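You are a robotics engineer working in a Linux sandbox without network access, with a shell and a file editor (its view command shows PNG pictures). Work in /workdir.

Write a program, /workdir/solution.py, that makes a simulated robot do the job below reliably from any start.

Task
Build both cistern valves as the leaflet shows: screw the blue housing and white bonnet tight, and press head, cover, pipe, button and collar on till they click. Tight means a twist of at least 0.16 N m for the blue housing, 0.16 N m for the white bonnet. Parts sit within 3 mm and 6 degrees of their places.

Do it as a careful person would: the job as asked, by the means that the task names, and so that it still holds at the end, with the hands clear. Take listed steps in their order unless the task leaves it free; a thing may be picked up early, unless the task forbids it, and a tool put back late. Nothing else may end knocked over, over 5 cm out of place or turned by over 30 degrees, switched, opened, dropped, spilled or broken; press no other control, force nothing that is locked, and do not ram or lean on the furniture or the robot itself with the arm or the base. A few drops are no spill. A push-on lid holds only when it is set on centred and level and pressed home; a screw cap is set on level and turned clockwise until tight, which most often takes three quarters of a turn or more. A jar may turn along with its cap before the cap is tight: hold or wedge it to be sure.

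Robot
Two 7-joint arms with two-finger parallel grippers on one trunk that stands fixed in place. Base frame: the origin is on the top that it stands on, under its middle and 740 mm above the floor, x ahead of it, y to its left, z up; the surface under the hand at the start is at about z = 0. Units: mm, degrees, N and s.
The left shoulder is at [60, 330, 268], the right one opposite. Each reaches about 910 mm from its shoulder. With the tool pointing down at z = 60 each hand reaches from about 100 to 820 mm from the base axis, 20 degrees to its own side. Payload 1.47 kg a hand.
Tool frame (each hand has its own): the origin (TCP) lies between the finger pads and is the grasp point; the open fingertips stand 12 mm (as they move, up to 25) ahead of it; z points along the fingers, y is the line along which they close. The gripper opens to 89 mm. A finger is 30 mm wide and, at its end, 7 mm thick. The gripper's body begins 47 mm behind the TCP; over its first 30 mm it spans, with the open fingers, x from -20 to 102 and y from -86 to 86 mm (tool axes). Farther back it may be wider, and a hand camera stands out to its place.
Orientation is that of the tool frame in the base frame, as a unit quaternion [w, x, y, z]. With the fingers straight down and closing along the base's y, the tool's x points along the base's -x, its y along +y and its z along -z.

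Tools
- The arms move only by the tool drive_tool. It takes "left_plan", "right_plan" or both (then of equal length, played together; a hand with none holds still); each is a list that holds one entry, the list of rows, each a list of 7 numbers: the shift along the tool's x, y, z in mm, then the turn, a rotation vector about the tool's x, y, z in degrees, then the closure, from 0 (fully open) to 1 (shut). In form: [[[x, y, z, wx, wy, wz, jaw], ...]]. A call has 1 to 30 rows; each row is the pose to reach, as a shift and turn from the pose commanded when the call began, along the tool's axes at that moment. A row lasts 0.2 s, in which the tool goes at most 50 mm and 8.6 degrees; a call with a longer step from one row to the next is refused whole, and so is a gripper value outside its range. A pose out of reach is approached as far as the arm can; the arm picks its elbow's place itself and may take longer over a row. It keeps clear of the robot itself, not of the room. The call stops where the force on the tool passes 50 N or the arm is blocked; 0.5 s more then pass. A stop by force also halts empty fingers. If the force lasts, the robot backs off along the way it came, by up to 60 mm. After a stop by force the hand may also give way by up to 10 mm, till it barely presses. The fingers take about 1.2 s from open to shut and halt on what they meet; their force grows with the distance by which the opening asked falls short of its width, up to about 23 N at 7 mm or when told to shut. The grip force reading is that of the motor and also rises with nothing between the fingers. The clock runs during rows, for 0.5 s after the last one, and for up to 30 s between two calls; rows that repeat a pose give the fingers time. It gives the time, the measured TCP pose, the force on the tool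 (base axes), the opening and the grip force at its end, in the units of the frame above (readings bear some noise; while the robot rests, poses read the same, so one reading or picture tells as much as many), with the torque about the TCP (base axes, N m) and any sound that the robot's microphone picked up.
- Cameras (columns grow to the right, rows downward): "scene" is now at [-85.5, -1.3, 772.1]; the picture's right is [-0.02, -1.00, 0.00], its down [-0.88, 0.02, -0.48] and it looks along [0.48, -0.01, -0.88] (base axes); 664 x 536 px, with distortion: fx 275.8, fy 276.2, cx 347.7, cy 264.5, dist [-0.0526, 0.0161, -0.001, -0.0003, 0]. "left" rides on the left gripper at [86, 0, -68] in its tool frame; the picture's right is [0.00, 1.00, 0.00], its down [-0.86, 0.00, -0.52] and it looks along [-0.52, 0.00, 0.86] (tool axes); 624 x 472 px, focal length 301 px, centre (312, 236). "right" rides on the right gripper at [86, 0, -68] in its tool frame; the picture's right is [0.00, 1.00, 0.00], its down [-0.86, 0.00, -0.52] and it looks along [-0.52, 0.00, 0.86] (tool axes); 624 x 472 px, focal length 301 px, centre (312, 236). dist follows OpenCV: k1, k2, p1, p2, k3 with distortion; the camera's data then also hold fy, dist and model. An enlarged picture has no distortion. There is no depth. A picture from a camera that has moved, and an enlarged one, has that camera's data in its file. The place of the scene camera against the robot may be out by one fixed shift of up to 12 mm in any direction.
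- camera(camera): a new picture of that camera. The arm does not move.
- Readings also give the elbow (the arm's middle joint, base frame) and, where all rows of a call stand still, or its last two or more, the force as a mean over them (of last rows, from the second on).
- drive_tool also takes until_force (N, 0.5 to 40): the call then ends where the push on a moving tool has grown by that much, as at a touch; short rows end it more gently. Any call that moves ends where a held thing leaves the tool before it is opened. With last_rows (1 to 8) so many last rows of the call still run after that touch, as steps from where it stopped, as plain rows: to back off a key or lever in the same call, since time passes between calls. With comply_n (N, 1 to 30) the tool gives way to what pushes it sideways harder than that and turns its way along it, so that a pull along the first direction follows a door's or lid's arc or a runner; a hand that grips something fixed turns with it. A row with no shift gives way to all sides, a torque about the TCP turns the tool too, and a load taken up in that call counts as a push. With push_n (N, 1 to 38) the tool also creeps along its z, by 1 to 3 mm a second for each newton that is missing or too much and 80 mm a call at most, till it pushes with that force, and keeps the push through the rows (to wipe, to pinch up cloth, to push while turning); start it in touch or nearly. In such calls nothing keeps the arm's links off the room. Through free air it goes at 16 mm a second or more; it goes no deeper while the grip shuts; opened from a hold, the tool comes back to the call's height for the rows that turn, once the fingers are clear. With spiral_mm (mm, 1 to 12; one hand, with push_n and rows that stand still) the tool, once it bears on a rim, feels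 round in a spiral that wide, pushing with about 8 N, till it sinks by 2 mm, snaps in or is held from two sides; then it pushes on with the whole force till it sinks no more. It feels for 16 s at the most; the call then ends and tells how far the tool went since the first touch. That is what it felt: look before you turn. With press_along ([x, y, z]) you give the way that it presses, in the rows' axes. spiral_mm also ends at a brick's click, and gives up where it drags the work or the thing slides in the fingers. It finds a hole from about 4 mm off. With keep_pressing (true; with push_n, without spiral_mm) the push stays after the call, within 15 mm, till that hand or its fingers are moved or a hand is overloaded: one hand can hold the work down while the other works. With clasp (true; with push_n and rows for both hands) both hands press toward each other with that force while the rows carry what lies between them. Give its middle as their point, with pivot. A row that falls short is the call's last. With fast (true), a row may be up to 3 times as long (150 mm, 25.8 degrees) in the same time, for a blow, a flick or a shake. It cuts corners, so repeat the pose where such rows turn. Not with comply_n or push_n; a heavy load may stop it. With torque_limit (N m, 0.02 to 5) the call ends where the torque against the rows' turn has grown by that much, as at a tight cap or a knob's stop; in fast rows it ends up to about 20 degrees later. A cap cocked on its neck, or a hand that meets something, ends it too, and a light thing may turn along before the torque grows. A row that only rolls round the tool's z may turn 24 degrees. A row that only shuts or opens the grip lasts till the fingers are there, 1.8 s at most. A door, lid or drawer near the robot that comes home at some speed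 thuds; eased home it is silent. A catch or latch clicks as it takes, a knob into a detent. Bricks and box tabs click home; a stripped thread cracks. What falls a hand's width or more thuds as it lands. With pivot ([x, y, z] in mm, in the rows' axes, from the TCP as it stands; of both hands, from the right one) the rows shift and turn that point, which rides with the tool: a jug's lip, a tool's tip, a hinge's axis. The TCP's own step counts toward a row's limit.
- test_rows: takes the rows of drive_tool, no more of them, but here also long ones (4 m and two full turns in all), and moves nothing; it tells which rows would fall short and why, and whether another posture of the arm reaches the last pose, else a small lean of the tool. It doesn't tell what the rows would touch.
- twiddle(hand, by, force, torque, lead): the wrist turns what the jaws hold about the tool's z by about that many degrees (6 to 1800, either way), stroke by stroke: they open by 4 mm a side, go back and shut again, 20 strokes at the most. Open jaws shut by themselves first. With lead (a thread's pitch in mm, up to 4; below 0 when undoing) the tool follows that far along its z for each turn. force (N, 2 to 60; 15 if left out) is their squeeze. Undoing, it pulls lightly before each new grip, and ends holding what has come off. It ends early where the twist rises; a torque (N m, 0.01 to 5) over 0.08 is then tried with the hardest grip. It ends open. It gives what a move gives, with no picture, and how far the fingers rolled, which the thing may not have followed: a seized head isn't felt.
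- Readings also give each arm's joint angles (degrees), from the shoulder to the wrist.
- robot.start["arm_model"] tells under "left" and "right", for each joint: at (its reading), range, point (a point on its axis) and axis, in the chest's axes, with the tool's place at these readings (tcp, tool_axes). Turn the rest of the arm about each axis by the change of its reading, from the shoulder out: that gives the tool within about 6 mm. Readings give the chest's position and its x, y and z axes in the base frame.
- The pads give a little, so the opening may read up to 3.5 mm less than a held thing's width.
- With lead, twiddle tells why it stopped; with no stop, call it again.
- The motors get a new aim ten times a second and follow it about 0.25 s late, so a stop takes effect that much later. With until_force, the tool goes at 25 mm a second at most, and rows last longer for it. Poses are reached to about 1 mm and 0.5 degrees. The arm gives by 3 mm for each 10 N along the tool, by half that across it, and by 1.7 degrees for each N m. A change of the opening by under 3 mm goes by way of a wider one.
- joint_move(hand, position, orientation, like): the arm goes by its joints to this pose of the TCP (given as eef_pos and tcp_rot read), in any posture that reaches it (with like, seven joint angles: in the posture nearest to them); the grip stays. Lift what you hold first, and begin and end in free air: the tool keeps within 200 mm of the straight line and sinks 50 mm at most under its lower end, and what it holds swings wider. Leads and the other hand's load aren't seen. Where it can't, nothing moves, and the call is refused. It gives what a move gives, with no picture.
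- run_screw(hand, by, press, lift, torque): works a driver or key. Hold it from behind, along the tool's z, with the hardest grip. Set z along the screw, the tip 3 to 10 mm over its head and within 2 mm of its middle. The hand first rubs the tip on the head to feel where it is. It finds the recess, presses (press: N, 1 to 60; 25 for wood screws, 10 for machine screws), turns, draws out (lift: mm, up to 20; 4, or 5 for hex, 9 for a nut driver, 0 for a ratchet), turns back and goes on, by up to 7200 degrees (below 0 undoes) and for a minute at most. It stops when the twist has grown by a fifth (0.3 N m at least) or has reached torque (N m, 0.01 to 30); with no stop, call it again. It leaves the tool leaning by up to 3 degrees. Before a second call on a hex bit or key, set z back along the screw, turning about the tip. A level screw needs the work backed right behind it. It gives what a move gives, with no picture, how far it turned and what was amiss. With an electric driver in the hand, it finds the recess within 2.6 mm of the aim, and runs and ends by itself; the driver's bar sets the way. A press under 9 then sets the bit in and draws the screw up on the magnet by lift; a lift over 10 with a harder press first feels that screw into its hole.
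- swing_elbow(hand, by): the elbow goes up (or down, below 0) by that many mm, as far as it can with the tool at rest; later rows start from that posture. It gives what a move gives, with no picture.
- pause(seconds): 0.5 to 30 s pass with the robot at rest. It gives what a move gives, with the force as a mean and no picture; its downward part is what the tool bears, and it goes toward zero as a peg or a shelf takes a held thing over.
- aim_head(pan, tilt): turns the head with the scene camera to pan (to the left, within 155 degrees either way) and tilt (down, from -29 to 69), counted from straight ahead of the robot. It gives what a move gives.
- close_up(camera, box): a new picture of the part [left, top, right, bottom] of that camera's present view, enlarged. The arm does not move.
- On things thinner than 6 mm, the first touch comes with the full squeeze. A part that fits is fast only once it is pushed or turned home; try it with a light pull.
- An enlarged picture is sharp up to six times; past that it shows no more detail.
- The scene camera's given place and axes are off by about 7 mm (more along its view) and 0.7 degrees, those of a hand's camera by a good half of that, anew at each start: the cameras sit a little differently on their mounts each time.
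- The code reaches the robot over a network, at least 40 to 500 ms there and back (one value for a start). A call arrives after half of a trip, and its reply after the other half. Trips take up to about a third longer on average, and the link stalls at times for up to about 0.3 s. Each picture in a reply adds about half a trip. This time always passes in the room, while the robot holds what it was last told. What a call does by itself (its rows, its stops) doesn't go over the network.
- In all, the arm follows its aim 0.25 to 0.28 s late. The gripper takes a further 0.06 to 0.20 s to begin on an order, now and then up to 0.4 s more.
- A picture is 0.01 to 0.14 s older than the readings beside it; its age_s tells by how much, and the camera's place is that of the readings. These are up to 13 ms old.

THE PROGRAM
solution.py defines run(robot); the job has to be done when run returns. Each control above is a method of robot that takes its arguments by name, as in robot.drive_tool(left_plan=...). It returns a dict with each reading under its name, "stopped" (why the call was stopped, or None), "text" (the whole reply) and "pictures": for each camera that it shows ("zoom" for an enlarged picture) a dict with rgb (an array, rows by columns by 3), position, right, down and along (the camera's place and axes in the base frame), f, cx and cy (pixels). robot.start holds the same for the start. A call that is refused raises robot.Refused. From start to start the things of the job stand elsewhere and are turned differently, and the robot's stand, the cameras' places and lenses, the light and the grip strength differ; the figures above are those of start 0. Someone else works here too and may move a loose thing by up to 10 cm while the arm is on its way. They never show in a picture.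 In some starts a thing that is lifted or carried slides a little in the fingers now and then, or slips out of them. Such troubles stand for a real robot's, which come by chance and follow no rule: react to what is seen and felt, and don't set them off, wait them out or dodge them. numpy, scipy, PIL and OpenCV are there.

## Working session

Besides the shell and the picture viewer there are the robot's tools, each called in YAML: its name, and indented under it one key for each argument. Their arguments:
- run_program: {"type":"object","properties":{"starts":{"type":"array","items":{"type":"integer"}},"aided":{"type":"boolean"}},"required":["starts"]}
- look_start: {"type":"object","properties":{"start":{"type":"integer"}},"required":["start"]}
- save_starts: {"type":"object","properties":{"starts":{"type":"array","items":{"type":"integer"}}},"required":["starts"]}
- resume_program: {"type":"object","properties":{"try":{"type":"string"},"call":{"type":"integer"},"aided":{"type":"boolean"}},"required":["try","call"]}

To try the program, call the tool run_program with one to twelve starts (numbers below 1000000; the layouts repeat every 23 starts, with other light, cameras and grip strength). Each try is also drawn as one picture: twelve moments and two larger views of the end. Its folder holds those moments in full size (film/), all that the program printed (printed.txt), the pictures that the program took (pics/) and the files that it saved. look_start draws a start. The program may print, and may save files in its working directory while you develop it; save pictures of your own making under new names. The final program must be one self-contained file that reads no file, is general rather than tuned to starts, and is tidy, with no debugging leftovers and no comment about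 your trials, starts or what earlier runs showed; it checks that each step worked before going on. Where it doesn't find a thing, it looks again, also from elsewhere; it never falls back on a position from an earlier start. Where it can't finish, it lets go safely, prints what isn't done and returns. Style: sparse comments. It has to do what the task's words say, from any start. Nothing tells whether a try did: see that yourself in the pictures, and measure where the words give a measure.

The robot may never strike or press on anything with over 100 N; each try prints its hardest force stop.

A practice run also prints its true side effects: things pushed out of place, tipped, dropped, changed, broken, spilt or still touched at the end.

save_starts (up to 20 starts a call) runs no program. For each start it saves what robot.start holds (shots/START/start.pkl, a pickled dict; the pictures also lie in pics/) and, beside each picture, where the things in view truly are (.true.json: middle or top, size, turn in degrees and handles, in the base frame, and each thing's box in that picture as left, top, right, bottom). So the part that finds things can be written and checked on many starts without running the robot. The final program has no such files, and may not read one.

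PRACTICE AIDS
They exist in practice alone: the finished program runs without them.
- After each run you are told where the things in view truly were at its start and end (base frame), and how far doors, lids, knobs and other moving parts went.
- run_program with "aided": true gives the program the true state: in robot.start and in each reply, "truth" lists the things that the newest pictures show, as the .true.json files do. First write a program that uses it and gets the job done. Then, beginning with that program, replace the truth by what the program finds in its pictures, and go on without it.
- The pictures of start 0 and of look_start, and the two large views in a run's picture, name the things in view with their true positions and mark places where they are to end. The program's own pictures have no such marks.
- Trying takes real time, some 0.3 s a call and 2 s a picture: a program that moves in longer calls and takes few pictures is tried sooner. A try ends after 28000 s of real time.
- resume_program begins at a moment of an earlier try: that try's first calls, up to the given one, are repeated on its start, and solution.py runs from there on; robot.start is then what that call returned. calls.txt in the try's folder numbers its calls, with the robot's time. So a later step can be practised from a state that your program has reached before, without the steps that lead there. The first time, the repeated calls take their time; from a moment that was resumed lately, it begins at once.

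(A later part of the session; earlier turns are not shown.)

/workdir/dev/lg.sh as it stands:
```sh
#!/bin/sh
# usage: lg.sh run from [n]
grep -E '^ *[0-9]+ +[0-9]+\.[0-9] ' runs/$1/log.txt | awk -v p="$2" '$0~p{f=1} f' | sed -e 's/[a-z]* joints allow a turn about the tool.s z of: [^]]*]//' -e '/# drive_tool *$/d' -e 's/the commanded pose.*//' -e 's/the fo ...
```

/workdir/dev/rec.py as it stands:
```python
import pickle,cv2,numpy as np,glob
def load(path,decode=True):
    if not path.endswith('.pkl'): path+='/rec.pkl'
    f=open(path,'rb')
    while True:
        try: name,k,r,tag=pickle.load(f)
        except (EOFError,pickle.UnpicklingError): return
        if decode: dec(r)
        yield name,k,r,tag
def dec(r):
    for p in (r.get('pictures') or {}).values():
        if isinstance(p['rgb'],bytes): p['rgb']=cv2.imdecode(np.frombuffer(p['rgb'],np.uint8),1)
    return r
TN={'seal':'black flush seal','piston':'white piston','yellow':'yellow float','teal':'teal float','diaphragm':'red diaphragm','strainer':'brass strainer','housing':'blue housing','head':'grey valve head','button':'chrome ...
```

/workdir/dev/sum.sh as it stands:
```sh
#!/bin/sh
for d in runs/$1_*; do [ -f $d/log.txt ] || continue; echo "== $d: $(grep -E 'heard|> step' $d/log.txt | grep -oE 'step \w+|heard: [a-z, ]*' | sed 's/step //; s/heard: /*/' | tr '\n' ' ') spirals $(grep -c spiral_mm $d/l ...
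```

```bash
cd /workdir; cat src/c_arm.py; cat src/d_plan.py
```

```text
def pose_of(stance):
    return stance[0], attitude(*stance[1:])


def shifted(stance, shift):
    return (stance[0] + shift, *stance[1:])


class Arm:
    """One arm. A stance is (TCP, yaw, tilt); routes run in polar coordinates round the shoulder."""

    def __init__(self, link, name):
        self.link, self.name, self.side = link, name, SIDE[name]
        self.base = np.array(link.robot.start['arm_model'][name]['point'][0]) * [1, 1, 0]
        self.neighbour = self.base * [1, -1, 1]
        self.jaw = 1.0 if self.read('grip_force') > 5 else self.closure(self.width)
        picture, (p, R) = link.robot.start['pictures'].get(name) or link.call('camera', camera=name)['pictures'][name], self.pose()
        self.eye, self.lens = (picture['position'] - p) @ R, np.array([picture[k] for k in ('right', 'down', 'along')]) @ R
        self.focal, self.size = picture['f'], np.array(picture['rgb'].shape[1::-1])

    def read(self, key):
        return self.link.state[f'{self.name}_{key}']

    @property
    def width(self):
        return self.read('gripper_width')

    @staticmethod
    def closure(width):
        return float(np.clip(1 - width / STROKE, 0, 1))

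    def pose(self):
        w, x, y, z = self.read('tcp_rot')
        return np.array(self.read('eef_pos'), float), Rotation.from_quat([x, y, z, w]).as_matrix()

    def bearing(self, p):
        return float(np.degrees(np.arctan2(p[1] - self.base[1], p[0] - self.base[0])))

    def radius(self, p):
        return float(np.linalg.norm(p[:2] - self.base[:2]))

    def yaw_at(self, p, roll):
        """The yaw at which the last joint is about `roll` degrees into its range."""
        return self.bearing(p) + self.side * roll

    def polar(self, bearing, radius, z, roll, tilt):
        """A stance given as for the left arm and mirrored for the right one."""
        p = self.base + radius * heading(self.side * bearing) + z * UP
        return p, self.yaw_at(p, roll), tilt

    def stance(self):
        p, R = self.pose()
        yaw = np.degrees(np.arctan2(-R[0, 1], R[1, 1]))
        near = self.yaw_at(p, 180 + self.read('joint angles')[6])
        return p, near + (yaw - near + 180) % 360 - 180, np.degrees(np.arctan2(R[2, 0], -R[2, 2]))

    def swing(self, a, b, step=42.0, twist=7.5):
        ends = np.array([[self.radius(p), self.bearing(p), p[2], yaw, tilt] for p, yaw, tilt in (a, b)])
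        d = ends[1] - ends[0]
        length = np.linalg.norm([d[0], np.radians(d[1]) * ends[:, 0].max(), d[2]])
        n = int(np.ceil(max(length / step, np.hypot(d[3], d[4]) / twist) - 0.02))
        way = [ends[0] + d * i / n for i in range(1, n + 1)]
        return [(self.base + r * heading(az) + z * UP, yaw, tilt) for r, az, z, yaw, tilt in way]

    def steps(self, stances, **pace):
        return [stance for a, b in zip(stances, stances[1:]) for stance in self.swing(a, b, **pace)]

    def route(self, stances, **pace):
        return [pose_of(stance) for stance in self.steps([self.stance(), *stances], **pace)]

    def over(self, goal, height):
        """Stances that lead up to a safe height, across, and down to the goal."""
        here = self.stance()
        lifted = [(np.array([p[0], p[1], max(p[2], height)]), yaw, tilt) for p, yaw, tilt in (here, goal)]
        return lifted + [goal]

    def way_out(self, stance):
        """The shortest level shift that takes the hand from between the robot's own parts."""
        p, R = pose_of(stance)
        shifts = np.array([d * heading(a) for d in range(0, 301, 10) for a in (0, -30, 30, -60, 60, -90, 90)])
        keep_off = (self.base, 225), (self.neighbour, 265), (np.zeros(3), 190)
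        free = [apart(point + shifts, centre) >= radius for point in (p, p - WRIST * R[:, 2]) for centre, radius in keep_off]
        return shifts[np.all(free, 0).argmax()]

    def rows(self, poses):
        p0, R0 = self.pose()
        rows, last = [], np.zeros(3)
        for p, R in poses:
            w = Rotation.from_matrix(R0.T @ R).as_rotvec(degrees=True)
            last = min((w, w - 360 * unit(w)), key=lambda v: np.linalg.norm(v - last))
            rows.append([*(R0.T @ (p - p0)).tolist(), *last.tolist(), self.jaw])
        return rows

    def reaches(self, stances):
        step, stances = 60.0, stances[::-1 - len(stances) // 24][::-1]
        while len(poses := self.route(stances, step=step, twist=step / 2.5)) > 30:
            step *= 1.2
        if not poses:
            return True
        try:
            reply = self.link.call('test_rows', **{self.name + '_plan': [self.rows(poses)]})
        except Setback:
            return False
        return 'every row is in reach' in reply['text']

    def drive(self, rows, **options):
        return self.link.call('drive_tool', **{self.name + '_plan': [rows]}, **options)

    def follow(self, poses, **options):
        """Returns whether all poses were played."""
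        while poses:
            rows = self.rows(poses[:30])
            n = next((i for i, row in enumerate(rows) if np.linalg.norm(row[3:6]) > 165), len(rows))
            if self.drive(rows[:n], **options)['stopped']:
                return False
            poses = poses[n:]
        return True

    def travel(self, stances, width=None):
        if width is not None:
            self.jaw = self.closure(width)
        played = self.follow(self.route(stances) or [self.pose()])
        if not played or np.linalg.norm(self.pose()[0] - stances[-1][0]) > 12:
            raise Setback(self.link.state['stopped'] or f'the {self.name} arm fell short')

    def go(self, p, R=None, step=30.0, **options):
        p0, R0 = self.pose()
        w = Rotation.from_matrix(R0.T @ (R0 if R is None else R)).as_rotvec(degrees=True)
        n = int(np.ceil(max(np.linalg.norm(p - p0) / step, np.linalg.norm(w) / 7, 1)))
        return self.follow([(p0 + (p - p0) * i / n, R0 @ turn(w * i / n)) for i in range(1, n + 1)], **options)

    def settle(self, p, R=None):
        """Goes to a pose and trims away the sideways error."""
        self.go(p, R)
        for _ in range(4):
            if apart(self.pose()[0], p) > 0.7:
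                self.go(p + 0.2 * (self.pose()[0] - p), R)

    def straighten(self):
        """Brings the elbow back over the line from the shoulder to the hand."""
        q = self.read('joint angles')
        like = [-self.side * self.bearing(self.pose()[0]), -20, 0, q[3], 0, 80, q[6]]
        try:
            self.link.call('joint_move', hand=self.name, position=self.read('eef_pos'), orientation=self.read('tcp_rot'), like=like)
        except Setback:
            pass

    def pixels(self, points, pose):
        q = ((points - pose[0]) @ pose[1] - self.eye) @ self.lens.T
        return self.size / 2 + self.focal * q[..., :2] / np.maximum(q[..., 2:], 10)

    def sees(self, point, stance):
        """Whether the point is well within the hand camera's picture and clear of the open fingers."""
        across, down = self.pixels(point, pose_of(stance)) / self.size
        return abs(across - 0.5) < (0.36 if down < 0.55 else 0.14) and 0.14 < down < 0.85

    def frame(self, points):
        """The box of the hand camera's picture that holds the points."""
        pixels = self.pixels(points, self.pose())
        low, high = pixels.min(0), pixels.max(0)
        size = self.size * np.clip(((high - low + 16) / self.size).max(), 0.25, 1)
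        corner = np.clip((low + high - size) / 2, 0, self.size - size)
        return [int(v) for v in (*corner, *(corner + size))]

    def still(self, rows=1, **options):
        return self.drive([[0, 0, 0, 0, 0, 0, self.jaw]] * rows, **options)

    def grip(self, width):
        self.jaw = self.closure(width)
        return self.still()


class Link:
    """The robot with its latest readings and what its microphone has heard."""

    def __init__(self, robot):
        self.robot, self.state, self.heard = robot, robot.start, set()

    def call(self, control, **arguments):
        try:
            reply = getattr(self.robot, control)(**arguments)
        except self.robot.Refused as refusal:
            raise Setback(f'{control} was refused: {refusal}')
        if 'left_eef_pos' in reply:
            self.state = reply
        for sounds in re.findall(r'heard: (.*)', reply['text']):
            self.heard.update(re.findall(r'\w+', sounds))
        return reply


@dataclass(frozen=True, eq=False)
class Hold:
    """A part between the fingers: its foot in the tool frame, and the tilt at which it is upright."""
    arm: Arm
    part: Part
    foot: np.ndarray
    lean: float

    @property
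    def axis(self):
        return attitude(0, self.lean).T @ UP

    @property
    def square(self):
        """Whether the part's axis is the tool's."""
        return abs(self.lean) < 3 and abs((self.foot + self.axis * self.part.grips[0])[0]) < 2.5

    def body(self, pose=None):
        p, R = pose or self.arm.pose()
        return Body(self.part, p + R @ self.foot, R @ self.axis)

    def stance(self, foot, yaw, tip=0.0):
        """The stance that has the part's foot there and its top tipped by `tip` toward the yaw."""
        tilt = wrap(self.lean + tip)
        return foot - attitude(yaw, tilt) @ self.foot, yaw, tilt

    def seen_at(self, body):
        p, R = self.arm.pose()
        middle, axis = R.T @ (body.middle - p) * [1, 0, 1], unit(R.T @ body.axis * [1, 0, 1])
        return replace(self, foot=middle - axis * self.part.height / 2, lean=np.degrees(np.arctan2(axis[0], -axis[2])))


@dataclass(frozen=True)
class Move:
    """A stance for picking or placing, how cramped it is, the opening that fits there, and the way out from over it."""
    hold: Hold
    stance: tuple
    cramp: float
    opening: float
    climb: list = None

    def pose(self, hold):
        """The tool's pose that puts the part in the same place after it has slid in the fingers."""
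        _, yaw, tilt = self.stance
        return pose_of(hold.stance(self.hold.body(pose_of(self.stance)).foot, yaw, tilt - self.hold.lean))


def hand_gaps(cloud, pose, widths, enough=13.0):
    """For each opening, the least distance from the hand to a cloud of points; below zero inside it."""
    x, y, z = pose[1].T @ (cloud - pose[0]).T
    y = abs(y)
    near = (z < 26 + enough) & (y < 87 + enough) & (abs(x - 26) < 85 + enough)
    q = np.stack([x[near], y[near], z[near]])
    for width in widths:
        gap = enough
        for box in hand_boxes(width):
            out = np.maximum(box[0::2, None] - q, q - box[1::2, None])
            out = out[:, out.max(0) < gap]
            gap = (np.linalg.norm(np.maximum(out, 0), axis=0) + np.minimum(out.max(0), 0)).min(initial=gap)
        yield float(gap)


def body_gap(cloud, body):
    q = (cloud - body.foot) @ body.frame.T
    out = np.maximum(np.hypot(q[:, 0], q[:, 1]) - body.shape.radius, abs(q[:, 2] - body.shape.height / 2) - body.shape.height / 2)
    return float(out.min())


def hand_drop(tilt, width):
    """How far the lowest corner of the hand hangs under the TCP."""
    boxes, R = hand_boxes(width), attitude(0, tilt)
    return -float(((boxes[:, :2] * R[2, 0]).min(1) + (boxes[:, 4:] * R[2, 2]).min(1)).min())


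def cheapest(options, assess, accept):
    """Best-first search: `assess` adds to an option's cost or rules it out, `accept` has the last word."""
    heap = [(cost, i, False, option) for i, (cost, option) in enumerate(options)]
    heapq.heapify(heap)
    while heap:
        cost, i, assessed, option = heapq.heappop(heap)
        if assessed and (result := accept(option)):
            return result
        if not assessed and (result := assess(option)):
            heapq.heappush(heap, (cost + result[0], i, True, result[1]))
    return None


def strain(arm, stance):
    """A cost for stances near the limits of the arm; infinite beyond them."""
    p, R = pose_of(stance)
    wrist = p - WRIST * R[:, 2]
    radius, reach, elbow_room = arm.radius(wrist), np.linalg.norm(wrist - arm.base - 268 * UP), apart(wrist, arm.neighbour)
    if radius < 165 or reach > 740 or wrist[2] < 110 or abs(arm.bearing(p)) > 150 or elbow_room < 250:
        return np.inf
    roll = arm.side * (stance[1] - arm.bearing(p))
    crowding = max(0, 150 - arm.radius(p + R @ [100, 0, -80])) / 30 + max(0, 300 - min(elbow_room, apart(p, arm.neighbour))) / 25
    return max(0, 250 - radius) / 25 + max(0, reach - 560) / 50 + abs(roll - 110) / 200 + crowding


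class Planner:
    """Finds grips, stances and ways for one part.

    `make_way` readies the arms before a way is tested. Ways begin with the `departure`, if there is one."""

    def __init__(self, scene, arms, part, make_way, departure=None):
        self.scene, self.arms, self.part, self.make_way, self.departure = scene, arms, part, make_way, departure
        self.skins = [(thing, thing.skin()) for thing in scene.things(part)]
        self.cloud = np.concatenate([skin for _, skin in self.skins])
        self.ceiling, self.refusals = scene.ceiling(), []

    def is_clear(self, stance, hold, margin=8.0):
        pose = pose_of(stance)
        if hold and body_gap(self.cloud, hold.body(pose)) < margin:
            return False
        return min(hand_gaps(self.cloud, pose, (18, 70), margin)) >= margin

    def clears(self, arm, stances, hold):
        return all(self.is_clear(stance, hold) for stance in arm.steps(stances, step=15, twist=10))

    def climbs(self, arm, stance, hold):
        """Ways from a stance up over everything and out into the open, the likelier one first."""
        p, R = pose_of(stance)
        below = max(hand_drop(stance[2], 18), -hold.body((0 * p, R)).bottom if hold else 0)
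        top, out = max(self.ceiling + 25 + below - p[2], 0), arm.way_out(stance)
        if not out.any():
            return [[stance, shifted(stance, top * UP)]]
        rises = sorted({min(rise, top) for rise in (0, 25, 60, 110, top)})
        ways = [[shifted(stance, shift) for shift in (0, rise * UP, rise * UP + out, top * UP + out)] for rise in rises]
        ways = [way for way in ways[:-1] if self.clears(arm, way[1:], hold)][:1] + ways[-1:]
        return ways if arm.radius(p - WRIST * R[:, 2]) < 205 else ways[::-1]

    def way(self, arm, climb, hold=None):
        """Stances from the present one, over everything, and down the climb."""
        start = self.departure or [arm.stance()]
        for extra in (0, 50, 110):
            ends = [shifted(stance, extra * UP) for stance in (start[-1], climb[-1])]
            if self.clears(arm, ends, hold):
                break
        return start + ends + climb[::-1]

    def lowered(self, way, hold):
        """The way let down as far as the things along it allow, so that a part that slips has little height to fall."""
        stances, heights = hold.arm.steps([hold.arm.stance(), *way], step=25), []
        for stance in stances:
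            z = stance[0][2]
            room, drop = min(hold.body(pose_of(stance)).bottom, z - hand_drop(stance[2], hold.part.width)) - 14, 0
            while drop + 12 < room and self.is_clear(shifted(stance, -(drop + 12) * UP), hold, 14.0):
                drop += 12
            heights.append(z - drop)
        heights[-1] = stances[-1][0][2]
        heights = np.minimum(np.maximum.accumulate(heights), np.maximum.accumulate(heights[::-1])[::-1])
        low = []
        for i, (p, yaw, tilt) in enumerate(stances):
            stance = np.array([p[0], p[1], min(heights[max(i - 1, 0):i + 2].max(), p[2])]), yaw, tilt
            if not low or np.linalg.norm(stance[0] - low[-1][0]) + abs(yaw - low[-1][1]) + abs(tilt - low[-1][2]) > 12:
                low.append(stance)
        return low + stances[-1:]

    def routed(self, move, lift, held):
        """The move with a climb down which the arm can come to `lift` over it, or None."""
        arm, (p, yaw, tilt) = move.hold.arm, move.stance
        refused = [stance for refuser, stance in self.refusals if refuser is arm]
        if len(refused) > 30 or any(apart(s[0], p) < 25 and abs(s[1] - yaw) < 16 and abs(s[2] - tilt) < 6 for s in refused):
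            return None
        self.make_way(arm)
        for climb in self.climbs(arm, shifted(move.stance, lift * UP), move.hold):
            if arm.reaches(self.way(arm, climb, move.hold if held else None) + [move.stance]):
                return replace(move, climb=climb)
        self.refusals.append((arm, move.stance))
        return None

    def room(self, stance, cloud, mating=None, slack=0.0):
        """The cost of a stance's closeness to other things, and the opening to use there."""
        pose, width = pose_of(stance), self.part.width
        if stance[0][2] - hand_drop(stance[2], width) < 0.7 - slack:
            return None
        gaps = []
        for gap in hand_gaps(cloud, pose, (width, width + 8, width + 16)):
            if gap < 1.2 - slack / 2:
                break
            gaps.append(min(gaps + [gap]))
        if len(gaps) < 2 or mating is not None and min(hand_gaps(mating, pose, (width, width + 8), 2.0)) < 0.6 - slack:
            return None
        return min((0.25 * max(0, 12 - gap) + max(0, 4 - gap) + (extra < 16), width + extra) for extra, gap in zip((8, 16), gaps[1:]))

    def upright_holds(self, arm):
        part = self.part
        top = next(top for _, _, top in part.sections if top > part.grips[0] + 1)
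        for lean in (0, -12, 12, -22, 22, -31, 31):
            for rank, grip in enumerate(part.grips):
                for x in (0, -5, 5, -9, 9, -12, 12):
                    height = grip + 15 * abs(np.sin(np.radians(lean))) + x * np.sin(np.radians(lean))
                    foot = np.array([x, 0, fingertip(part.width)]) - height * attitude(0, lean).T @ UP
                    if top - height > 3.5:
                        yield abs(lean) / 12 + 0.8 * rank + abs(x) / 8 + max(0, abs(x) - 9) / 2 + 0.6 * max(0, 7 - top + height), Hold(arm, part, foot, lean)

    def fallen_holds(self, arm, tips):
        part = self.part
        low, top = next((low, top) for _, low, top in part.sections if top > part.grips[0] + 1)
        for lean in {round(wrap(tilt - tip)) for tilt in (-33, -20, 0, 20, 40, 50, 57, 64) for tip in tips}:
            for share in (0.15, 0.5, 0.7, 0.85):
                for x in (0, -6, 6, -11, 11):
                    for depth in (1, 3, 7, 12):
                        height = low + share * (top - low)
                        foot = np.array([x, 0, fingertip(part.width) - depth]) - height * attitude(0, lean).T @ UP
                        cost = abs(share - 0.55) * 2 + abs(x) / 8 + (12 - depth) / 4
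                        yield cost, Hold(arm, part, foot, lean)

    def yaws(self, arm, spot):
        """Yaws within the wrist's range, in steps that include those square with the plate."""
        offset = arm.side * (self.scene.plate.yaw - arm.bearing(spot)) % 10
        return [arm.yaw_at(spot, roll + offset) for roll in range(10, 341, 10)]

    def headings(self, arm, body):
        """The (yaw, tip) pairs at which the fingers close across the body's axis."""
        if not 4 < body.lean < 176:
            return [(yaw, 180.0 * round(body.lean / 180)) for yaw in self.yaws(arm, body.foot)]
        way = np.degrees(np.arctan2(body.axis[1], body.axis[0]))
        rolls = [(arm.side * (way + half - arm.bearing(body.foot))) % 360 for half in (0, 180)]
        return [(arm.yaw_at(body.foot, roll), s * body.lean) for roll, s in zip(rolls, (1, -1)) if 8 < roll < 352]

    def poses_for(self, hold, goal, slack=0.0):
        """The (tip, height of the foot) at which this hold can put the part down for that goal."""
        if goal == 'post':
            return [(0.0, self.part.seat)] if -36 < hold.lean < 92 else []
        poses = []
        for lean, height in self.part.rests():
            if (lean < 1) if goal == 'stand' else (78 < lean < 100):
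                for tip in {lean, -lean}:
                    z = height - np.cos(np.radians(lean)) * self.part.height / 2
                    p, _, tilt = hold.stance(z * UP, 0, tip)
                    if -37 - slack < tilt < 66 + slack and p[2] - hand_drop(tilt, self.part.width) > 1 - slack:
                        poses.append((tip, z))
        return poses

    def free_spots(self, arm):
        """Bare places in the middle of the table that suit this arm and the one nearest the post."""
        post = self.scene.post(self.part.post).foot
        other = min(self.arms, key=lambda a: abs(a.radius(post) - 380))
        spots = [np.array([x, y, 0.0]) for x in range(160, 521, 30) for y in range(-420, 421, 30)]
        rated = []
        for spot in spots:
            gap = apart(self.cloud[::3], spot).min() - self.part.radius
            if gap > 30:
                rated.append((max(0, 90 - gap) / 15 + sum(max(0, abs(a.radius(spot) - 400) - 90) / 40 for a in (arm, other)), len(rated), spot))
        return [(cost, spot) for cost, _, spot in sorted(rated)[:12]]

    def stances(self, hold, goal, spot, slack=0.0):
        """The (strain, stance) pairs that put the held part down at that spot."""
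        arm, options = hold.arm, []
        for tip, z in self.poses_for(hold, goal, slack):
            for yaw in self.yaws(arm, spot):
                stance = hold.stance(spot * [1, 1, 0] + z * UP - heading(yaw) * np.sin(np.radians(tip)) * self.part.height / 2, yaw, tip)
                options.append((strain(arm, stance), stance))
        return [option for option in options if option[0] < np.inf]

    def placing(self, hold, goal, held=True):
        """The best move to the goal. A part that is already held may pass closer than was planned."""
        part, slack, mating, cloud = self.part, 2.5 * held, None, self.cloud
        if goal == 'post':
            spots, lift = [(0, self.scene.post(part.post).foot)], part.entry - part.seat + 20
            own = np.array([isinstance(thing, Body) and apart(thing.foot, spots[0][1]) < 5 for thing, _ in self.skins])
            mating, cloud = (np.concatenate([skin for (_, skin), pick in zip(self.skins, side) if pick]) for side in (own, ~own))
        else:
            spots, lift = self.free_spots(hold.arm), 20

        def assess(stance):
            room = self.room(stance, cloud, mating, slack)
            return room and (room[0], Move(hold, stance, *room))

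        options = [(cost + more, stance) for cost, spot in spots for more, stance in self.stances(hold, goal, spot, slack)]
        return cheapest(options, assess, lambda move: self.routed(move, lift, held))

    def onward(self, hold, goal):
        """What it will cost to go on to the goal with this hold."""
        if goal != 'post':
            return 0 if self.poses_for(hold, goal) else np.inf
        least = min((cost for cost, _ in self.stances(hold, goal, self.scene.post(self.part.post).foot)), default=np.inf)
        return least + 3 * (self.part.joint == 'screw' and not hold.square)

    def picking(self, body, goal, square=False):
        """The best grasp of the body from which it can go on to the goal; if square, along its axis."""
        own, cloud, options, dead_ends = body.skin(3.0), self.cloud[apart(self.cloud, body.middle) < 340], [], set()
        for arm in self.arms:
            headings = self.headings(arm, body)
            holds = self.upright_holds(arm) if body.lean < 35 else self.fallen_holds(arm, {tip for _, tip in headings})
            for cost, hold in holds:
                if (hold.square or not square) and (onward := self.onward(hold, goal)) < np.inf:
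                    for yaw, tip in headings[::1 if body.lean < 35 or len(headings) < 3 else 3]:
                        stance = hold.stance(body.foot, yaw, tip)
                        if -37 < stance[2] < 66 and (effort := strain(arm, stance)) < np.inf:
                            options.append((cost + effort + onward, (hold, stance)))

        def assess(option):
            hold, stance = option
            room = hold not in dead_ends and self.room(stance, cloud)
            if room and min(hand_gaps(own, pose_of(stance), [self.part.width + 4], 2.0)) > 0.5:
                return room[0], Move(hold, stance, *room)

        def accept(move):
            p, _, tilt = move.stance
            lift = max(own[:, 2].max() + 15 + hand_drop(tilt, 18) - p[2], 35)
            if move.hold in dead_ends or not (move := self.routed(move, lift, held=False)):
                return None
            if self.placing(move.hold, goal, held=False):
                return move
            dead_ends.add(move.hold)

        self.refusals = []
        return cheapest(options, assess, accept)

    def dragging(self, body):
        """The stroke of the shut fingers on the part's top that takes it farthest into the open: (move, stroke)."""
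        skin, cloud = body.skin(2.0), self.cloud[apart(self.cloud, body.middle) < 340]
        touch = skin[skin[:, 2] > body.top - 1.5].mean(0) * [1, 1, 0] + (body.top + fingertip(0)) * UP
        walls, along = cloud[cloud[:, 2] > body.bottom + 3], unit(body.axis * [1, 1, 0])
        before, options = body_gap(walls, body), []
        for way in np.degrees(np.arctan2(along[1], along[0])) + np.arange(0, 360, 30):
            for offset in (-10, -4, 2, 8):
                stroke = 2 * (14 - offset) * heading(way)
                # A part that rolls goes half as far as the fingers.
                shift = (stroke + along * (stroke @ along)) / 2 if 45 < body.lean < 135 else stroke
                halfway, after = (body_gap(walls, body.moved(share * shift)) for share in (0.5, 1))
                if halfway > before - 1 and after > before + 4:
                    for arm in self.arms:
                        for half in (0, 180):
                            p = touch + offset * heading(way)
                            stance = p, arm.yaw_at(p, arm.side * (way + half - arm.bearing(p)) % 360), 0.0
                            if 8 < arm.side * (stance[1] - arm.bearing(p)) < 345 and (effort := strain(arm, stance)) < np.inf:
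                                options.append((effort - min(after, 30) / 3, (arm, stance, stroke)))

        def assess(option):
            arm, stance, stroke = option
            gap = min(next(hand_gaps(cloud, pose_of(shifted(stance, share * stroke)), [0])) for share in (0, 0.5, 1))
            if gap > 1.2:
                return max(0, 4 - gap), (Move(Hold(arm, self.part, np.zeros(3), 0.0), stance, 0, 0), stroke)

        def accept(option):
            return (move := self.routed(option[0], 20, held=False)) and (move, option[1])

        self.refusals = []
        return cheapest(options, assess, accept)
```

```bash
cd /workdir; sed -n 290,328p src/b_vision.py; ls runs | tail -12; dev/sum.sh 021
```

```text
        return self.windows[bins, rows, columns].sum(0)[self.offsets[1], self.offsets[0]]


def all_axes(part):
    """Directions for a part's axis, the closer together the longer it is."""
    step, axes = min(500 / part.span, 22.5), []
    for lean in np.linspace(0, 180, 2 * round(90 / step) + 1):
        long = part.height > 3 * part.radius
        if (lean <= 90 or not part.reversible) and not (long and 15 < min(lean, 180 - lean) < 50):
            count = max(round(360 / step * np.sin(np.radians(lean))), 1)
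            axes += [turn(heading(360 * k / count) * lean) @ UP for k in range(count)]
    return axes


def rough_poses(part, middle, views, reach, count):
    """The poses near a place that fit the views best, however the part lies."""
    level = shift_grid(reach, 2.0, SHIFT[:2, :3])
    heights = np.arange(2, PLATE_TOP + 14 + part.span, 2.0)
    shifts = (level[:, None] + (heights - middle[2])[:, None] * UP).reshape(-1, 3)
    maps, poses = [EdgeMap(view, part, middle, shifts) for view in views], []
    for axis in all_axes(part):
        body = Body.about(part, middle, axis)
        bottoms = body.bottom + shifts[:, 2]
        scores = np.where((bottoms > -2) & (bottoms < PLATE_TOP + 14), sum(edges.evidence(body) for edges in maps), -np.inf)
        poses.append((scores.max(), body.moved(shifts[scores.argmax()])))
    return [body for _, body in sorted(poses, key=lambda pose: -pose[0])[:count]]


class TopView:
    """The table as a grid, onto which several views are gathered."""
    CELL = 3.0

    def __init__(self, views, known=()):
        self.views = [(view, view.free_pixels(known)) for view in views]
        x, y = np.meshgrid(np.arange(-140, 750, self.CELL), np.arange(-700, 700, self.CELL), indexing='ij')
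        self.grid = np.dstack([x, y, 0 * x]).astype(np.float32)

    def mean(self, images, height):
        """The mean over the views of an image of each, at that height over each cell."""
020_start10
020_start11
020_start13
020_start14
020_start15
020_start9
021_start16
021_start17
021_start18
021_start19
021_start30
021_start33
== runs/021_start16: seal seal seal teal strainer piston piston piston diaphragm yellow yellow yellow bonnet bonnet bonnet housing cover *thud cover cover cover cover cover *snap head *snap  pipe pipe *snap  rod spring spring spring button *thud button button button button *snap collar collar collar collar collar *snap  spirals 0 circles 18
  76  118.3 PRINT Setback: the seal is not where it was
 215  320.4 PRINT Setback: dropped
 319  457.1 PRINT Setback: dropped
 406  588.1 PRINT Setback: dropped
 512  923.1 PRINT Setback: dropped
 617 1075.5 PRINT Setback: things have been moved
 796 1331.5 PRINT Setback: dropped
 885 1449.2 PRINT Setback: dropped
1027 1669.6 PRINT Setback: dropped
== runs/021_start17: seal seal seal teal *thud, thud teal teal  spirals 1 circles 24
  85  117.2 PRINT Setback: dropped
 171  249.4 PRINT Setback: dropped
 332  468.2 PRINT Setback: the teal float was not found
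    if _D['lost'] > 1: raise SystemError('lost for good')
SystemError: lost for good
== runs/021_start18: seal teal strainer strainer strainer piston diaphragm yellow bonnet bonnet bonnet bonnet bonnet housing housing housing housing cover *thud cover cover *snap  head *snap pipe *snap  rod rod rod rod spring button button button button button button button *snap collar *snap  spirals 1 circles 15
 129  168.1 PRINT Setback: dropped
 281  363.4 PRINT Setback: dropped
 425  646.0 PRINT Setback: dropped
 536  885.7 PRINT Setback: dropped
 675 1048.6 PRINT Setback: dropped
 928 1255.2 PRINT Setback: dropped
 981 1327.4 PRINT Setback: no grip on the button was found
1043 1419.2 PRINT Setback: no grip on the button was found
== runs/021_start19: seal seal seal teal teal teal teal strainer piston piston piston diaphragm yellow yellow yellow bonnet bonnet housing cover *snap head head head *snap pipe *snap  rod *thud rod rod  spirals 0 circles 35
  79  138.1 PRINT Setback: stopped in row 8 (right hand): the held thing left the tool; the commanded pose is now the measured one
 167  283.8 PRINT Setback: dropped
 229  387.5 PRINT Setback: the teal float caught on the plate
 297  488.2 PRINT Setback: dropped
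 505  825.6 PRINT Setback: dropped
 679 1266.8 PRINT Setback: dropped
 778 1417.9 PRINT Setback: dropped
 958 1728.7 PRINT Setback: the rod was not found
    if _D['lost'] > 1: raise SystemError('lost for good')
SystemError: lost for good
== runs/021_start30: seal teal strainer piston diaphragm diaphragm yellow bonnet housing cover *snap head *snap pipe *snap rod spring *thud spring spring spring spring spring spring spring spring spring spring spring spring spring spring spring  spirals 2 circles 12
 208  282.9 PRINT Setback: things have been moved
 401  687.2 PRINT Setback: dropped
 452  751.4 PRINT Setback: no grip on the spring was found
 502  814.5 PRINT Setback: no grip on the spring was found
 552  879.5 PRINT Setback: no grip on the spring was found
 602  943.7 PRINT Setback: no grip on the spring was found
 652 1009.4 PRINT Setback: no grip on the spring was found
 702 1076.5 PRINT Setback: no grip on the spring was found
 752 1144.3 PRINT Setback: no grip on the spring was found
 815 1239.8 PRINT Not done: spring, button, collar
== runs/021_start33: seal seal seal teal teal teal strainer strainer strainer strainer strainer piston piston piston piston diaphragm *thud diaphragm diaphragm yellow bonnet housing cover *snap head head head *snap pipe pipe pipe pipe pipe *snap  rod spring button button button button button *snap collar collar collar collar collar collar collar collar collar collar collar *snap  spirals 0 circles 23
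  77  139.3 PRINT Setback: dropped
 163  280.9 PRINT Setback: dropped
 247  416.6 PRINT Setback: dropped
 384  641.9 PRINT Setback: dropped
 491  822.7   # drive_tool right hand out of reach, approached as far as the arm can: row 1 (row 1: the arm would meet the robot's body; short by 10.0 mm and 0.0 degrees)
 496  829.5 PRINT Setback: dropped
 674 1262.1 PRINT Setback: dropped
 765 1415.4 PRINT Setback: dropped
 828 1517.0 PRINT Setback: stopped in row 25 (right hand): the force on the tool passed its limit at 50 N (the readings are from after the stop); the commanded pose is now the measured one
 830 1520.4  PRINT the pipe cannot be put down from this grip
 951 1710.2 PRINT Setback: dropped
1095 1946.1 PRINT Setback: dropped
1159 2064.9 PRINT Setback: the collar has left the fingers
1225 2191.0 PRINT Setback: the collar has left the fingers
1291 2318.5 PRINT Setback: the collar has left the fingers
```

```bash
cd /workdir; dev/lg.sh 021_start17 'step teal' 70 230; ls runs/021_start17
```

```text
 157  228.6 > step teal float
 161  234.8   = placing <hold right [0.0, 0.0, 44.2] 0.0> post -> <move <hold right [0.0, 0.0, 44.2] 0.0> ([295.5, -44.9, 104.2] -60.04 0.00) open 70 c2> refusals 0 
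 161  234.8  = picking <teal float [393.7, 20.4, 0.0] lean 0.0> post -> <move <hold right [0.0, 0.0, 44.2] 0.0> ([393.7, 20.4, 44.2] -30.04 0.00) open 70 c2> refusals 0 (4s)
 161  234.8  > pick <move <hold right [0.0, 0.0, 44.2] 0.0> ([393.7, 20.4, 44.2] -30.04 0.00) open 70 c2> .
 164  240.6   = confirm <teal float [393.7, 20.4, 0.0] lean 0.0> -> <teal float [394.4, 19.6, 0.0] lean 0.0>  ag(0.94 0.81 1.00) TRUE [393.0, 20.0] z[0.0, 45.0] tilt 0 
 168  246.2  < pick -> None <teal float [394.7, 20.1, 0.0] lean 0.1> F[0.4, -0.3, 0.3] w54.2 g27.9 (7s)
 168  246.2  > fit (([393.7, 20.4, 84.6] -30.04 0.00) ([393.7, 20.4, 213.6] -30.04 0.00))
 169  246.2   = placing <hold right [-1.1, -0.0, 44.4] 0.0> post -> <move <hold right [-1.1, -0.0, 44.4] 0.0> ([295.0, -43.9, 104.4] -60.04 0.03) open 70 c2> refusals 0 
 169  246.2   = lowered -> [8] [20, 73, 121, 169, 169, 169, 169, 165] 
 171  249.4   # drive_tool heard: thud, thud
 171  249.4   DROPPED teal float 8/11 at <teal float [314.5, -30.9, 169.4] lean 0.0>
 171  249.4  ! fit dropped
 171  249.4 ! step dropped
 171  249.4 PRINT Setback: dropped
 171  249.4 > recover
 173  251.8 > step teal float
 173  251.8  > search teal float
 173  251.8   > survey [6]
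 213  300.7   < survey -> [12]  (32s)
 213  300.7   = find_on_post teal float [12] -> False  TRUE [491.0, 81.0] z[-7.0, 61.0] tilt 90 
 213  300.7   = sightings teal float [12] -> [9]  TRUE [491.0, 81.0] z[-7.0, 61.0] tilt 90([496.0, 83.0, 20.0] [352.0, 20.0, 5.0] [37.0, 20.0, 50.0] [-140.0, -355.0, 50.0]) 
 213  300.7   > examine teal float [496.0, 83.0, 20.0]
 213  300.7    > circle left [496.0, 83.0, 20.0] 194.40 arr
 224  319.3    < circle -> (. . .)  (10s)
 224  319.3   < examine -> False None TRUE [491.0, 81.0] z[-7.0, 61.0] tilt 90 (13s)
 224  319.3   > examine teal float [352.0, 20.0, 5.0]
 224  319.3    > circle left [352.0, 20.0, 5.0] 194.40 arr
 233  332.2    < circle -> (. . .)  (7s)
 233  332.2   < examine -> False None TRUE [491.0, 81.0] z[-7.0, 61.0] tilt 90 (11s)
 233  332.2   > examine teal float [37.0, 20.0, 50.0]
 233  332.2    > circle left [37.0, 20.0, 50.0] 194.40 arr
 237  341.1    < circle -> (.)  (5s)
 237  341.1    > circle right [37.0, 20.0, 50.0] 194.40 arr
 246  362.3    < circle -> (. .)  (11s)
 246  362.3   < examine -> False None TRUE [491.0, 81.0] z[-7.0, 61.0] tilt 90 (19s)
 246  362.3   > examine teal float [-140.0, -355.0, 50.0]
 246  362.3    > circle right [-140.0, -355.0, 50.0] 194.40 arr
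 251  376.8     # test_rows right hand would fall short: row 20, 21, 22, 23, 24, 25, 26 (row 20: joint 2, 7 at its end (1 is at the shoulder); short by 50.0 mm and 3.0 degrees; another posture of the arm reaches the last pose)
 252  376.8     # test_rows right hand would fall short: row 20, 21, 22, 23, 24, 25, 26 (row 20: the arm would meet the robot's body; short by 5.0 mm and 0.0 degrees; another posture of the arm reaches the last pose)
 258  384.4    < circle -> (. . .)  (14s)
 258  384.4   < examine -> False None TRUE [491.0, 81.0] z[-7.0, 61.0] tilt 90 (16s)
 258  384.4   > survey [7]
 282  416.3    = straighten -> None  
 303  436.8   < survey -> [14]  (36s)
 303  436.8   = find_on_post teal float [14] -> False  TRUE [491.0, 81.0] z[-7.0, 61.0] tilt 90 
 303  436.8   = sightings teal float [14] -> [10]  TRUE [491.0, 81.0] z[-7.0, 61.0] tilt 90([490.0, 77.0, 20.0] [-53.0, -175.0, 35.0] [-47.0, 149.0, 35.0] [208.0, -700.0, 50.0]) 
 303  436.8   > examine teal float [-53.0, -175.0, 35.0]
 303  436.8    > circle right [-53.0, -175.0, 35.0] 194.40 arr
 304  436.8     # test_rows right hand would fall short: row 14, 15, 16, 17, 18 (row 14: the arm would meet the robot's body; short by 3.0 mm and 0.0 degrees; another posture of the arm reaches the last pose)
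 305  436.8     # test_rows right hand would fall short: row 16, 17, 18 (row 16: the arm would meet the robot's body; short by 16.0 mm and 2.0 degrees; another posture of the arm reaches the last pose)
 306  436.8     # test_rows right hand would fall short: row 15, 16, 17, 18 (row 15: the arm would meet the robot's body; short by 22.0 mm and 1.0 degrees; another posture of the arm reaches the last pose)
 307  436.8     # test_rows right hand would fall short: row 17 (row 17: the arm would meet the robot's body; short by 43.0 mm and 1.0 degrees; another posture of the arm reaches the last pose)
 307  436.8    < circle -> ()  (3s)
 307  436.8    > circle left [-53.0, -175.0, 35.0] 194.40 arr
 309  441.2     # test_rows left hand would fall short: row 20, 21, 22, 23, 24 (row 20: the arm would meet the other arm; short by 31.0 mm and 0.0 degrees; another posture of the arm reaches the last pose)
 310  441.2     # test_rows left hand would fall short: row 21, 22, 23 (row 21: the arm would meet the other arm; short by 45.0 mm and 2.0 degrees; another posture of the arm reaches the last pose)
 311  441.2     # test_rows left hand would fall short: row 21, 22, 23, 24, 25 (row 21: the arm would meet the other arm; short by 17.0 mm and 0.0 degrees; another posture of the arm reaches the last pose)
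 312  441.2     # test_rows left hand would fall short: row 22, 23, 24, 25, 26 (row 22: the arm would meet the other arm; short by 27.0 mm and 1.0 degrees; another posture of the arm reaches the last pose)
 312  441.2    < circle -> ()  (4s)
 312  441.2   < examine -> False None TRUE [491.0, 81.0] z[-7.0, 61.0] tilt 90 (8s)
 312  441.2   > examine teal float [-47.0, 149.0, 35.0]
 312  441.2    > circle left [-47.0, 149.0, 35.0] 194.40 arr
 313  441.2     # test_rows left hand would fall short: row 17, 18, 19, 20, 21 (row 17: the arm would meet the robot's body; short by 16.0 mm and 1.0 degrees; another posture of the arm reaches the last pose)
 314  441.2     # test_rows left hand would fall short: row 19, 20, 21 (row 19: the arm would meet the robot's body; short by 13.0 mm and 1.0 degrees; another posture of the arm reaches the last pose)
 315  441.2     # test_rows left hand would fall short: row 18, 19, 20, 21 (row 18: the arm would meet the robot's body; short by 35.0 mm and 0.0 degrees; another posture of the arm reaches the last pose)
 318  448.4    < circle -> (.)  (6s)
 318  448.4    > circle right [-47.0, 149.0, 35.0] 194.40 arr
 321  457.1     # test_rows right hand would fall short: row 20, 21, 22, 23 (row 20: the arm would meet the other arm; short by 58.0 mm and 1.0 degrees; another posture of the arm reaches the last pose)
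 322  457.1     # test_rows right hand would fall short: row 21, 22, 23, 24 (row 21: the arm would meet the other arm; short by 55.0 mm and 0.0 degrees; another posture of the arm reaches the last pose)
 323  457.1     # test_rows right hand would fall short: row 21, 22, 23, 24, 25 (row 21: the arm would meet the other arm; short by 6.0 mm and 0.0 degrees; another posture of the arm reaches the last pose)
calls.txt
film
film.png
log.txt
pics
printed.txt
rec.pkl
solution.py
```

```bash
cd /workdir; dev/lg.sh 021_start19 'DROPPED rod' 50 230; echo; dev/lg.sh 021_start30 'DROPPED spring' 40 230
```

```text
 778 1417.9   DROPPED rod 3/12 at <rod [394.1, -133.0, 65.2] lean 0.1>
 778 1417.9  ! fit dropped
 778 1417.9 ! step dropped
 778 1417.9 PRINT Setback: dropped
 778 1417.9 > recover
 781 1422.2 > step rod
 781 1422.2  > search rod
 781 1422.2   > survey [6]
 821 1482.7   < survey -> [12]  (35s)
 821 1482.7   = find_on_post rod [12] -> False  TRUE [333.0, -68.0] z[0.0, 8.0] tilt 90 
 821 1482.7   = sightings rod [12] -> [7]  TRUE [333.0, -68.0] z[0.0, 8.0] tilt 90([634.0, -298.0, 20.0] [619.0, -178.0, 5.0] [322.0, -154.0, 5.0] [748.0, 26.0, 5.0]) 
 821 1482.7   > examine rod [634.0, -298.0, 20.0]
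 821 1482.7    > circle right [634.0, -298.0, 20.0] 234.30 arr
 830 1496.4    < circle -> (. . .)  (8s)
 830 1496.4   < examine -> False None TRUE [333.0, -68.0] z[0.0, 8.0] tilt 90 (10s)
 830 1496.4   > examine rod [619.0, -178.0, 5.0]
 830 1496.4    > circle right [619.0, -178.0, 5.0] 234.30 arr
 839 1511.0    < circle -> (. . .)  (8s)
 839 1511.0   < examine -> False None TRUE [333.0, -68.0] z[0.0, 8.0] tilt 90 (10s)
 839 1511.0   > examine rod [322.0, -154.0, 5.0]
 839 1511.0    > circle right [322.0, -154.0, 5.0] 234.30 arr
 848 1526.5    < circle -> (. . .)  (9s)
 848 1526.5    > circle left [322.0, -154.0, 5.0] 234.30 arr
 860 1554.7    < circle -> (. . .)  (14s)
 860 1554.7   < examine -> False None TRUE [333.0, -68.0] z[0.0, 8.0] tilt 90 (34s)
 860 1554.7   > examine rod [748.0, 26.0, 5.0]
 860 1554.7    > circle left [748.0, 26.0, 5.0] 234.30 arr
 867 1575.7    < circle -> (. .)  (9s)
 867 1575.7    > circle right [748.0, 26.0, 5.0] 234.30 arr
 876 1599.9    < circle -> (. .)  (11s)
 876 1599.9   < examine -> False None TRUE [333.0, -68.0] z[0.0, 8.0] tilt 90 (24s)
 876 1599.9   > survey [7]
 878 1610.3    = straighten -> None  
 921 1666.4   < survey -> [14]  (37s)
 921 1666.4   = find_on_post rod [14] -> False  TRUE [333.0, -68.0] z[0.0, 8.0] tilt 90 
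 921 1666.4   = sightings rod [14] -> [10]  TRUE [333.0, -68.0] z[0.0, 8.0] tilt 90([568.0, 221.0, 5.0] [619.0, 326.0, 5.0] [748.0, 350.0, 5.0] [454.0, 398.0, 20.0]) 
 921 1666.4   > examine rod [568.0, 221.0, 5.0]
 921 1666.4    > circle left [568.0, 221.0, 5.0] 234.30 arr
 931 1686.9    < circle -> (. . .)  (10s)
 931 1686.9   < examine -> False None TRUE [333.0, -68.0] z[0.0, 8.0] tilt 90 (12s)
 931 1686.9   > examine rod [619.0, 326.0, 5.0]
 931 1686.9    > circle left [619.0, 326.0, 5.0] 234.30 arr
 940 1700.7    < circle -> (. . .)  (7s)
 940 1700.7   < examine -> False None TRUE [333.0, -68.0] z[0.0, 8.0] tilt 90 (9s)
 940 1700.7   > examine rod [748.0, 350.0, 5.0]
 940 1700.7    > circle left [748.0, 350.0, 5.0] 234.30 arr
 949 1713.9    < circle -> (. . .)  (7s)
 949 1713.9   < examine -> False None TRUE [333.0, -68.0] z[0.0, 8.0] tilt 90 (8s)
 949 1713.9   > examine rod [454.0, 398.0, 20.0]
 949 1713.9    > circle left [454.0, 398.0, 20.0] 234.30 arr

 401  687.2   DROPPED spring 8/13 at <spring [268.2, -49.7, 214.0] lean 0.0>
 401  687.2  ! fit dropped
 401  687.2 ! step dropped
 401  687.2 PRINT Setback: dropped
 401  687.2 > recover
 403  689.6 > step spring
 403  689.6  > search spring
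 403  689.6   > survey [6]
 443  740.7   < survey -> [12]  (31s)
 443  740.7   = find_on_post spring [12] -> False  TRUE [257.0, -69.0] z[30.0, 52.0] tilt 0 
 443  740.7   = sightings spring [12] -> [10]  TRUE [257.0, -69.0] z[30.0, 52.0] tilt 0([352.0, -85.0, 5.0] [352.0, 56.0, 5.0] [331.0, 5.0, 20.0] [316.0, -151.0, 20.0]) 
 443  740.7   > examine spring [352.0, -85.0, 5.0]
 443  740.7    > circle right [352.0, -85.0, 5.0] 251.00 arr
 452  751.4    < circle -> (. . .)  (7s)
 452  751.4   < examine -> True <spring [345.2, -106.6, 22.5] lean 88.1> TRUE [257.0, -69.0] z[30.0, 52.0] tilt 0 (8s)
 452  751.4 > step spring
 452  751.4  = picking <spring [345.2, -106.6, 22.5] lean 88.1> stand -> None refusals 0 
 452  751.4  = picking <spring [345.2, -106.6, 22.5] lean 88.1> lie -> None refusals 0 
 452  751.4  > drag <spring [345.2, -106.6, 22.5] lean 88.1>
 452  751.4   = dragging <spring [345.2, -106.6, 22.5] lean 88.1> -> None  
 452  751.4  < drag -> False  
 452  751.4 ! step no grip on the spring was found
 452  751.4 PRINT Setback: no grip on the spring was found
 452  751.4 > recover
 452  751.4 > step spring
 452  751.4  > search spring
 452  751.4   > survey [6]
 493  803.8   < survey -> [12]  (30s)
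 493  803.8   = find_on_post spring [12] -> False  TRUE [257.0, -69.0] z[30.0, 52.0] tilt 0 
 493  803.8   = sightings spring [12] -> [10]  TRUE [257.0, -69.0] z[30.0, 52.0] tilt 0([352.0, -85.0, 5.0] [325.0, -94.0, 5.0] [328.0, -1.0, 20.0] [352.0, 56.0, 5.0]) 
 493  803.8   > examine spring [352.0, -85.0, 5.0]
 493  803.8    > circle right [352.0, -85.0, 5.0] 251.00 arr
 502  814.5    < circle -> (. . .)  (6s)
 502  814.5   < examine -> True <spring [345.5, -101.1, 21.4] lean 86.6> TRUE [257.0, -69.0] z[30.0, 52.0] tilt 0 (8s)
 502  814.5 > step spring
 502  814.5  = picking <spring [345.5, -101.1, 21.4] lean 86.6> stand -> None refusals 0 
 502  814.5  = picking <spring [345.5, -101.1, 21.4] lean 86.6> lie -> None refusals 0 
 502  814.5  > drag <spring [345.5, -101.1, 21.4] lean 86.6>
 502  814.5   = dragging <spring [345.5, -101.1, 21.4] lean 86.6> -> None  
 502  814.5  < drag -> False  
```

```bash
cd /workdir; cat dev/pic.py; python3 dev/pic.py 3 0.8 021_start17:216,217,218,219,220,221,222,223,224; grep -n -E '^ *(21[3-9]|22[0-4]) ' runs/021_start17/calls.txt | cut -c1-100
```

```text
"""pic.py cols scale run:call ... -> /tmp/m.png"""
import sys; sys.path.insert(0,'/workdir/dev')
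from rec import *; from mont import mont
ims=[];lab=[]
for a in sys.argv[3:]:
    run,ids=a.split(':'); ids=[int(x) for x in ids.split(',')]; got={}
    for i,(name,k,r,tag) in enumerate(load('/workdir/runs/'+run,False)):
        if r.get('pictures'):
            for w in ids:
                if i<=w: got[w]=(i,r)
        if i>max(ids): break
    for w in ids:
        i,r=got[w]; dec(r); ims.append(list(r['pictures'].values())[0]['rgb']); lab.append(f'{run} {i}')
mont(ims,int(sys.argv[1]),scale=float(sys.argv[2]),labels=lab)
213:213 300.8 s camera
214:214 305.8 s drive_tool
215:215 305.9 s test_rows
216:216 310.9 s drive_tool
217:217 311.6 s drive_tool
218:218 311.7 s close_up
219:219 311.8 s test_rows
220:220 315.6 s drive_tool
221:221 315.6 s close_up
222:222 315.8 s test_rows
223:223 319.3 s drive_tool
224:224 319.4 s close_up
```

View /tmp/m.png

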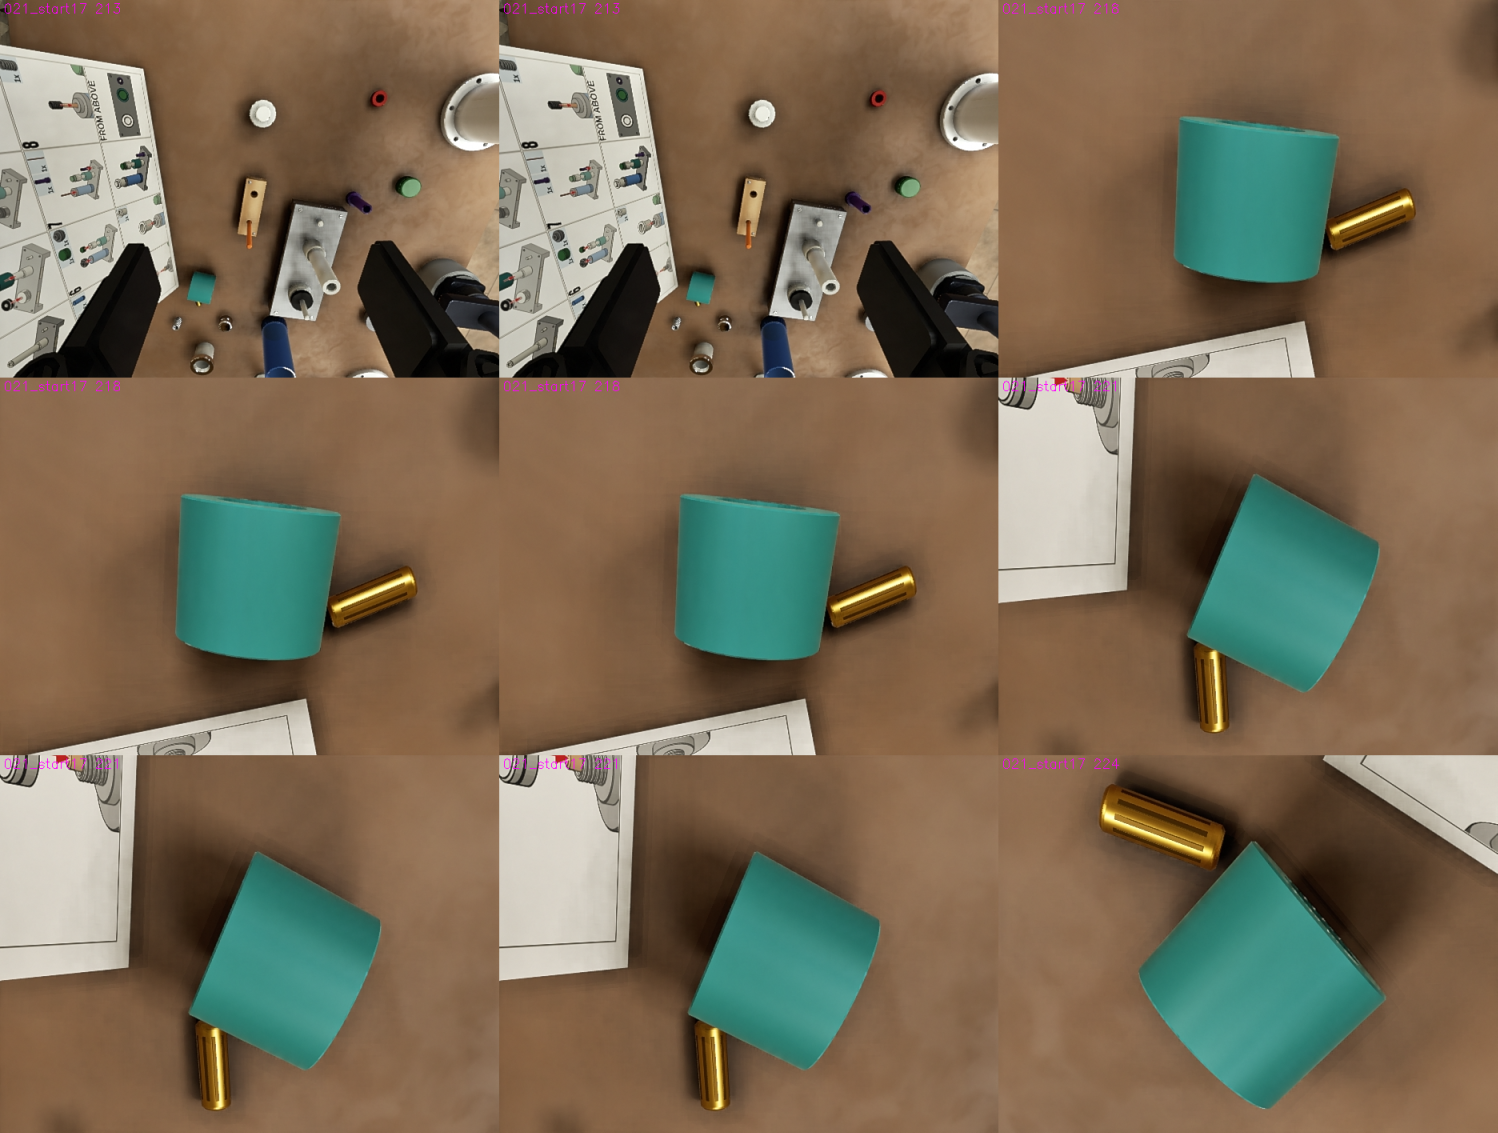

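```bash
cd /workdir; grep -E 'camera' runs/021_start19/calls.txt | awk -F' ' '$1>781 && $1<822 {printf "%s,", $1}'; echo; grep -E 'camera' runs/021_start30/calls.txt | awk -F' ' '$1>403 && $1<444 {printf "%s,", $1}'; echo; python3 dev/pic.py 4 0.7 021_start19:$(grep -E 'camera' runs/021_start19/calls.txt | awk -F' ' '$1>781 && $1<822 {printf "%s,", $1}' | sed 's/,$//')
```

```text
786,789,792,795,798,801,806,809,812,815,818,821,
408,411,414,417,420,423,428,431,434,437,440,443,
```

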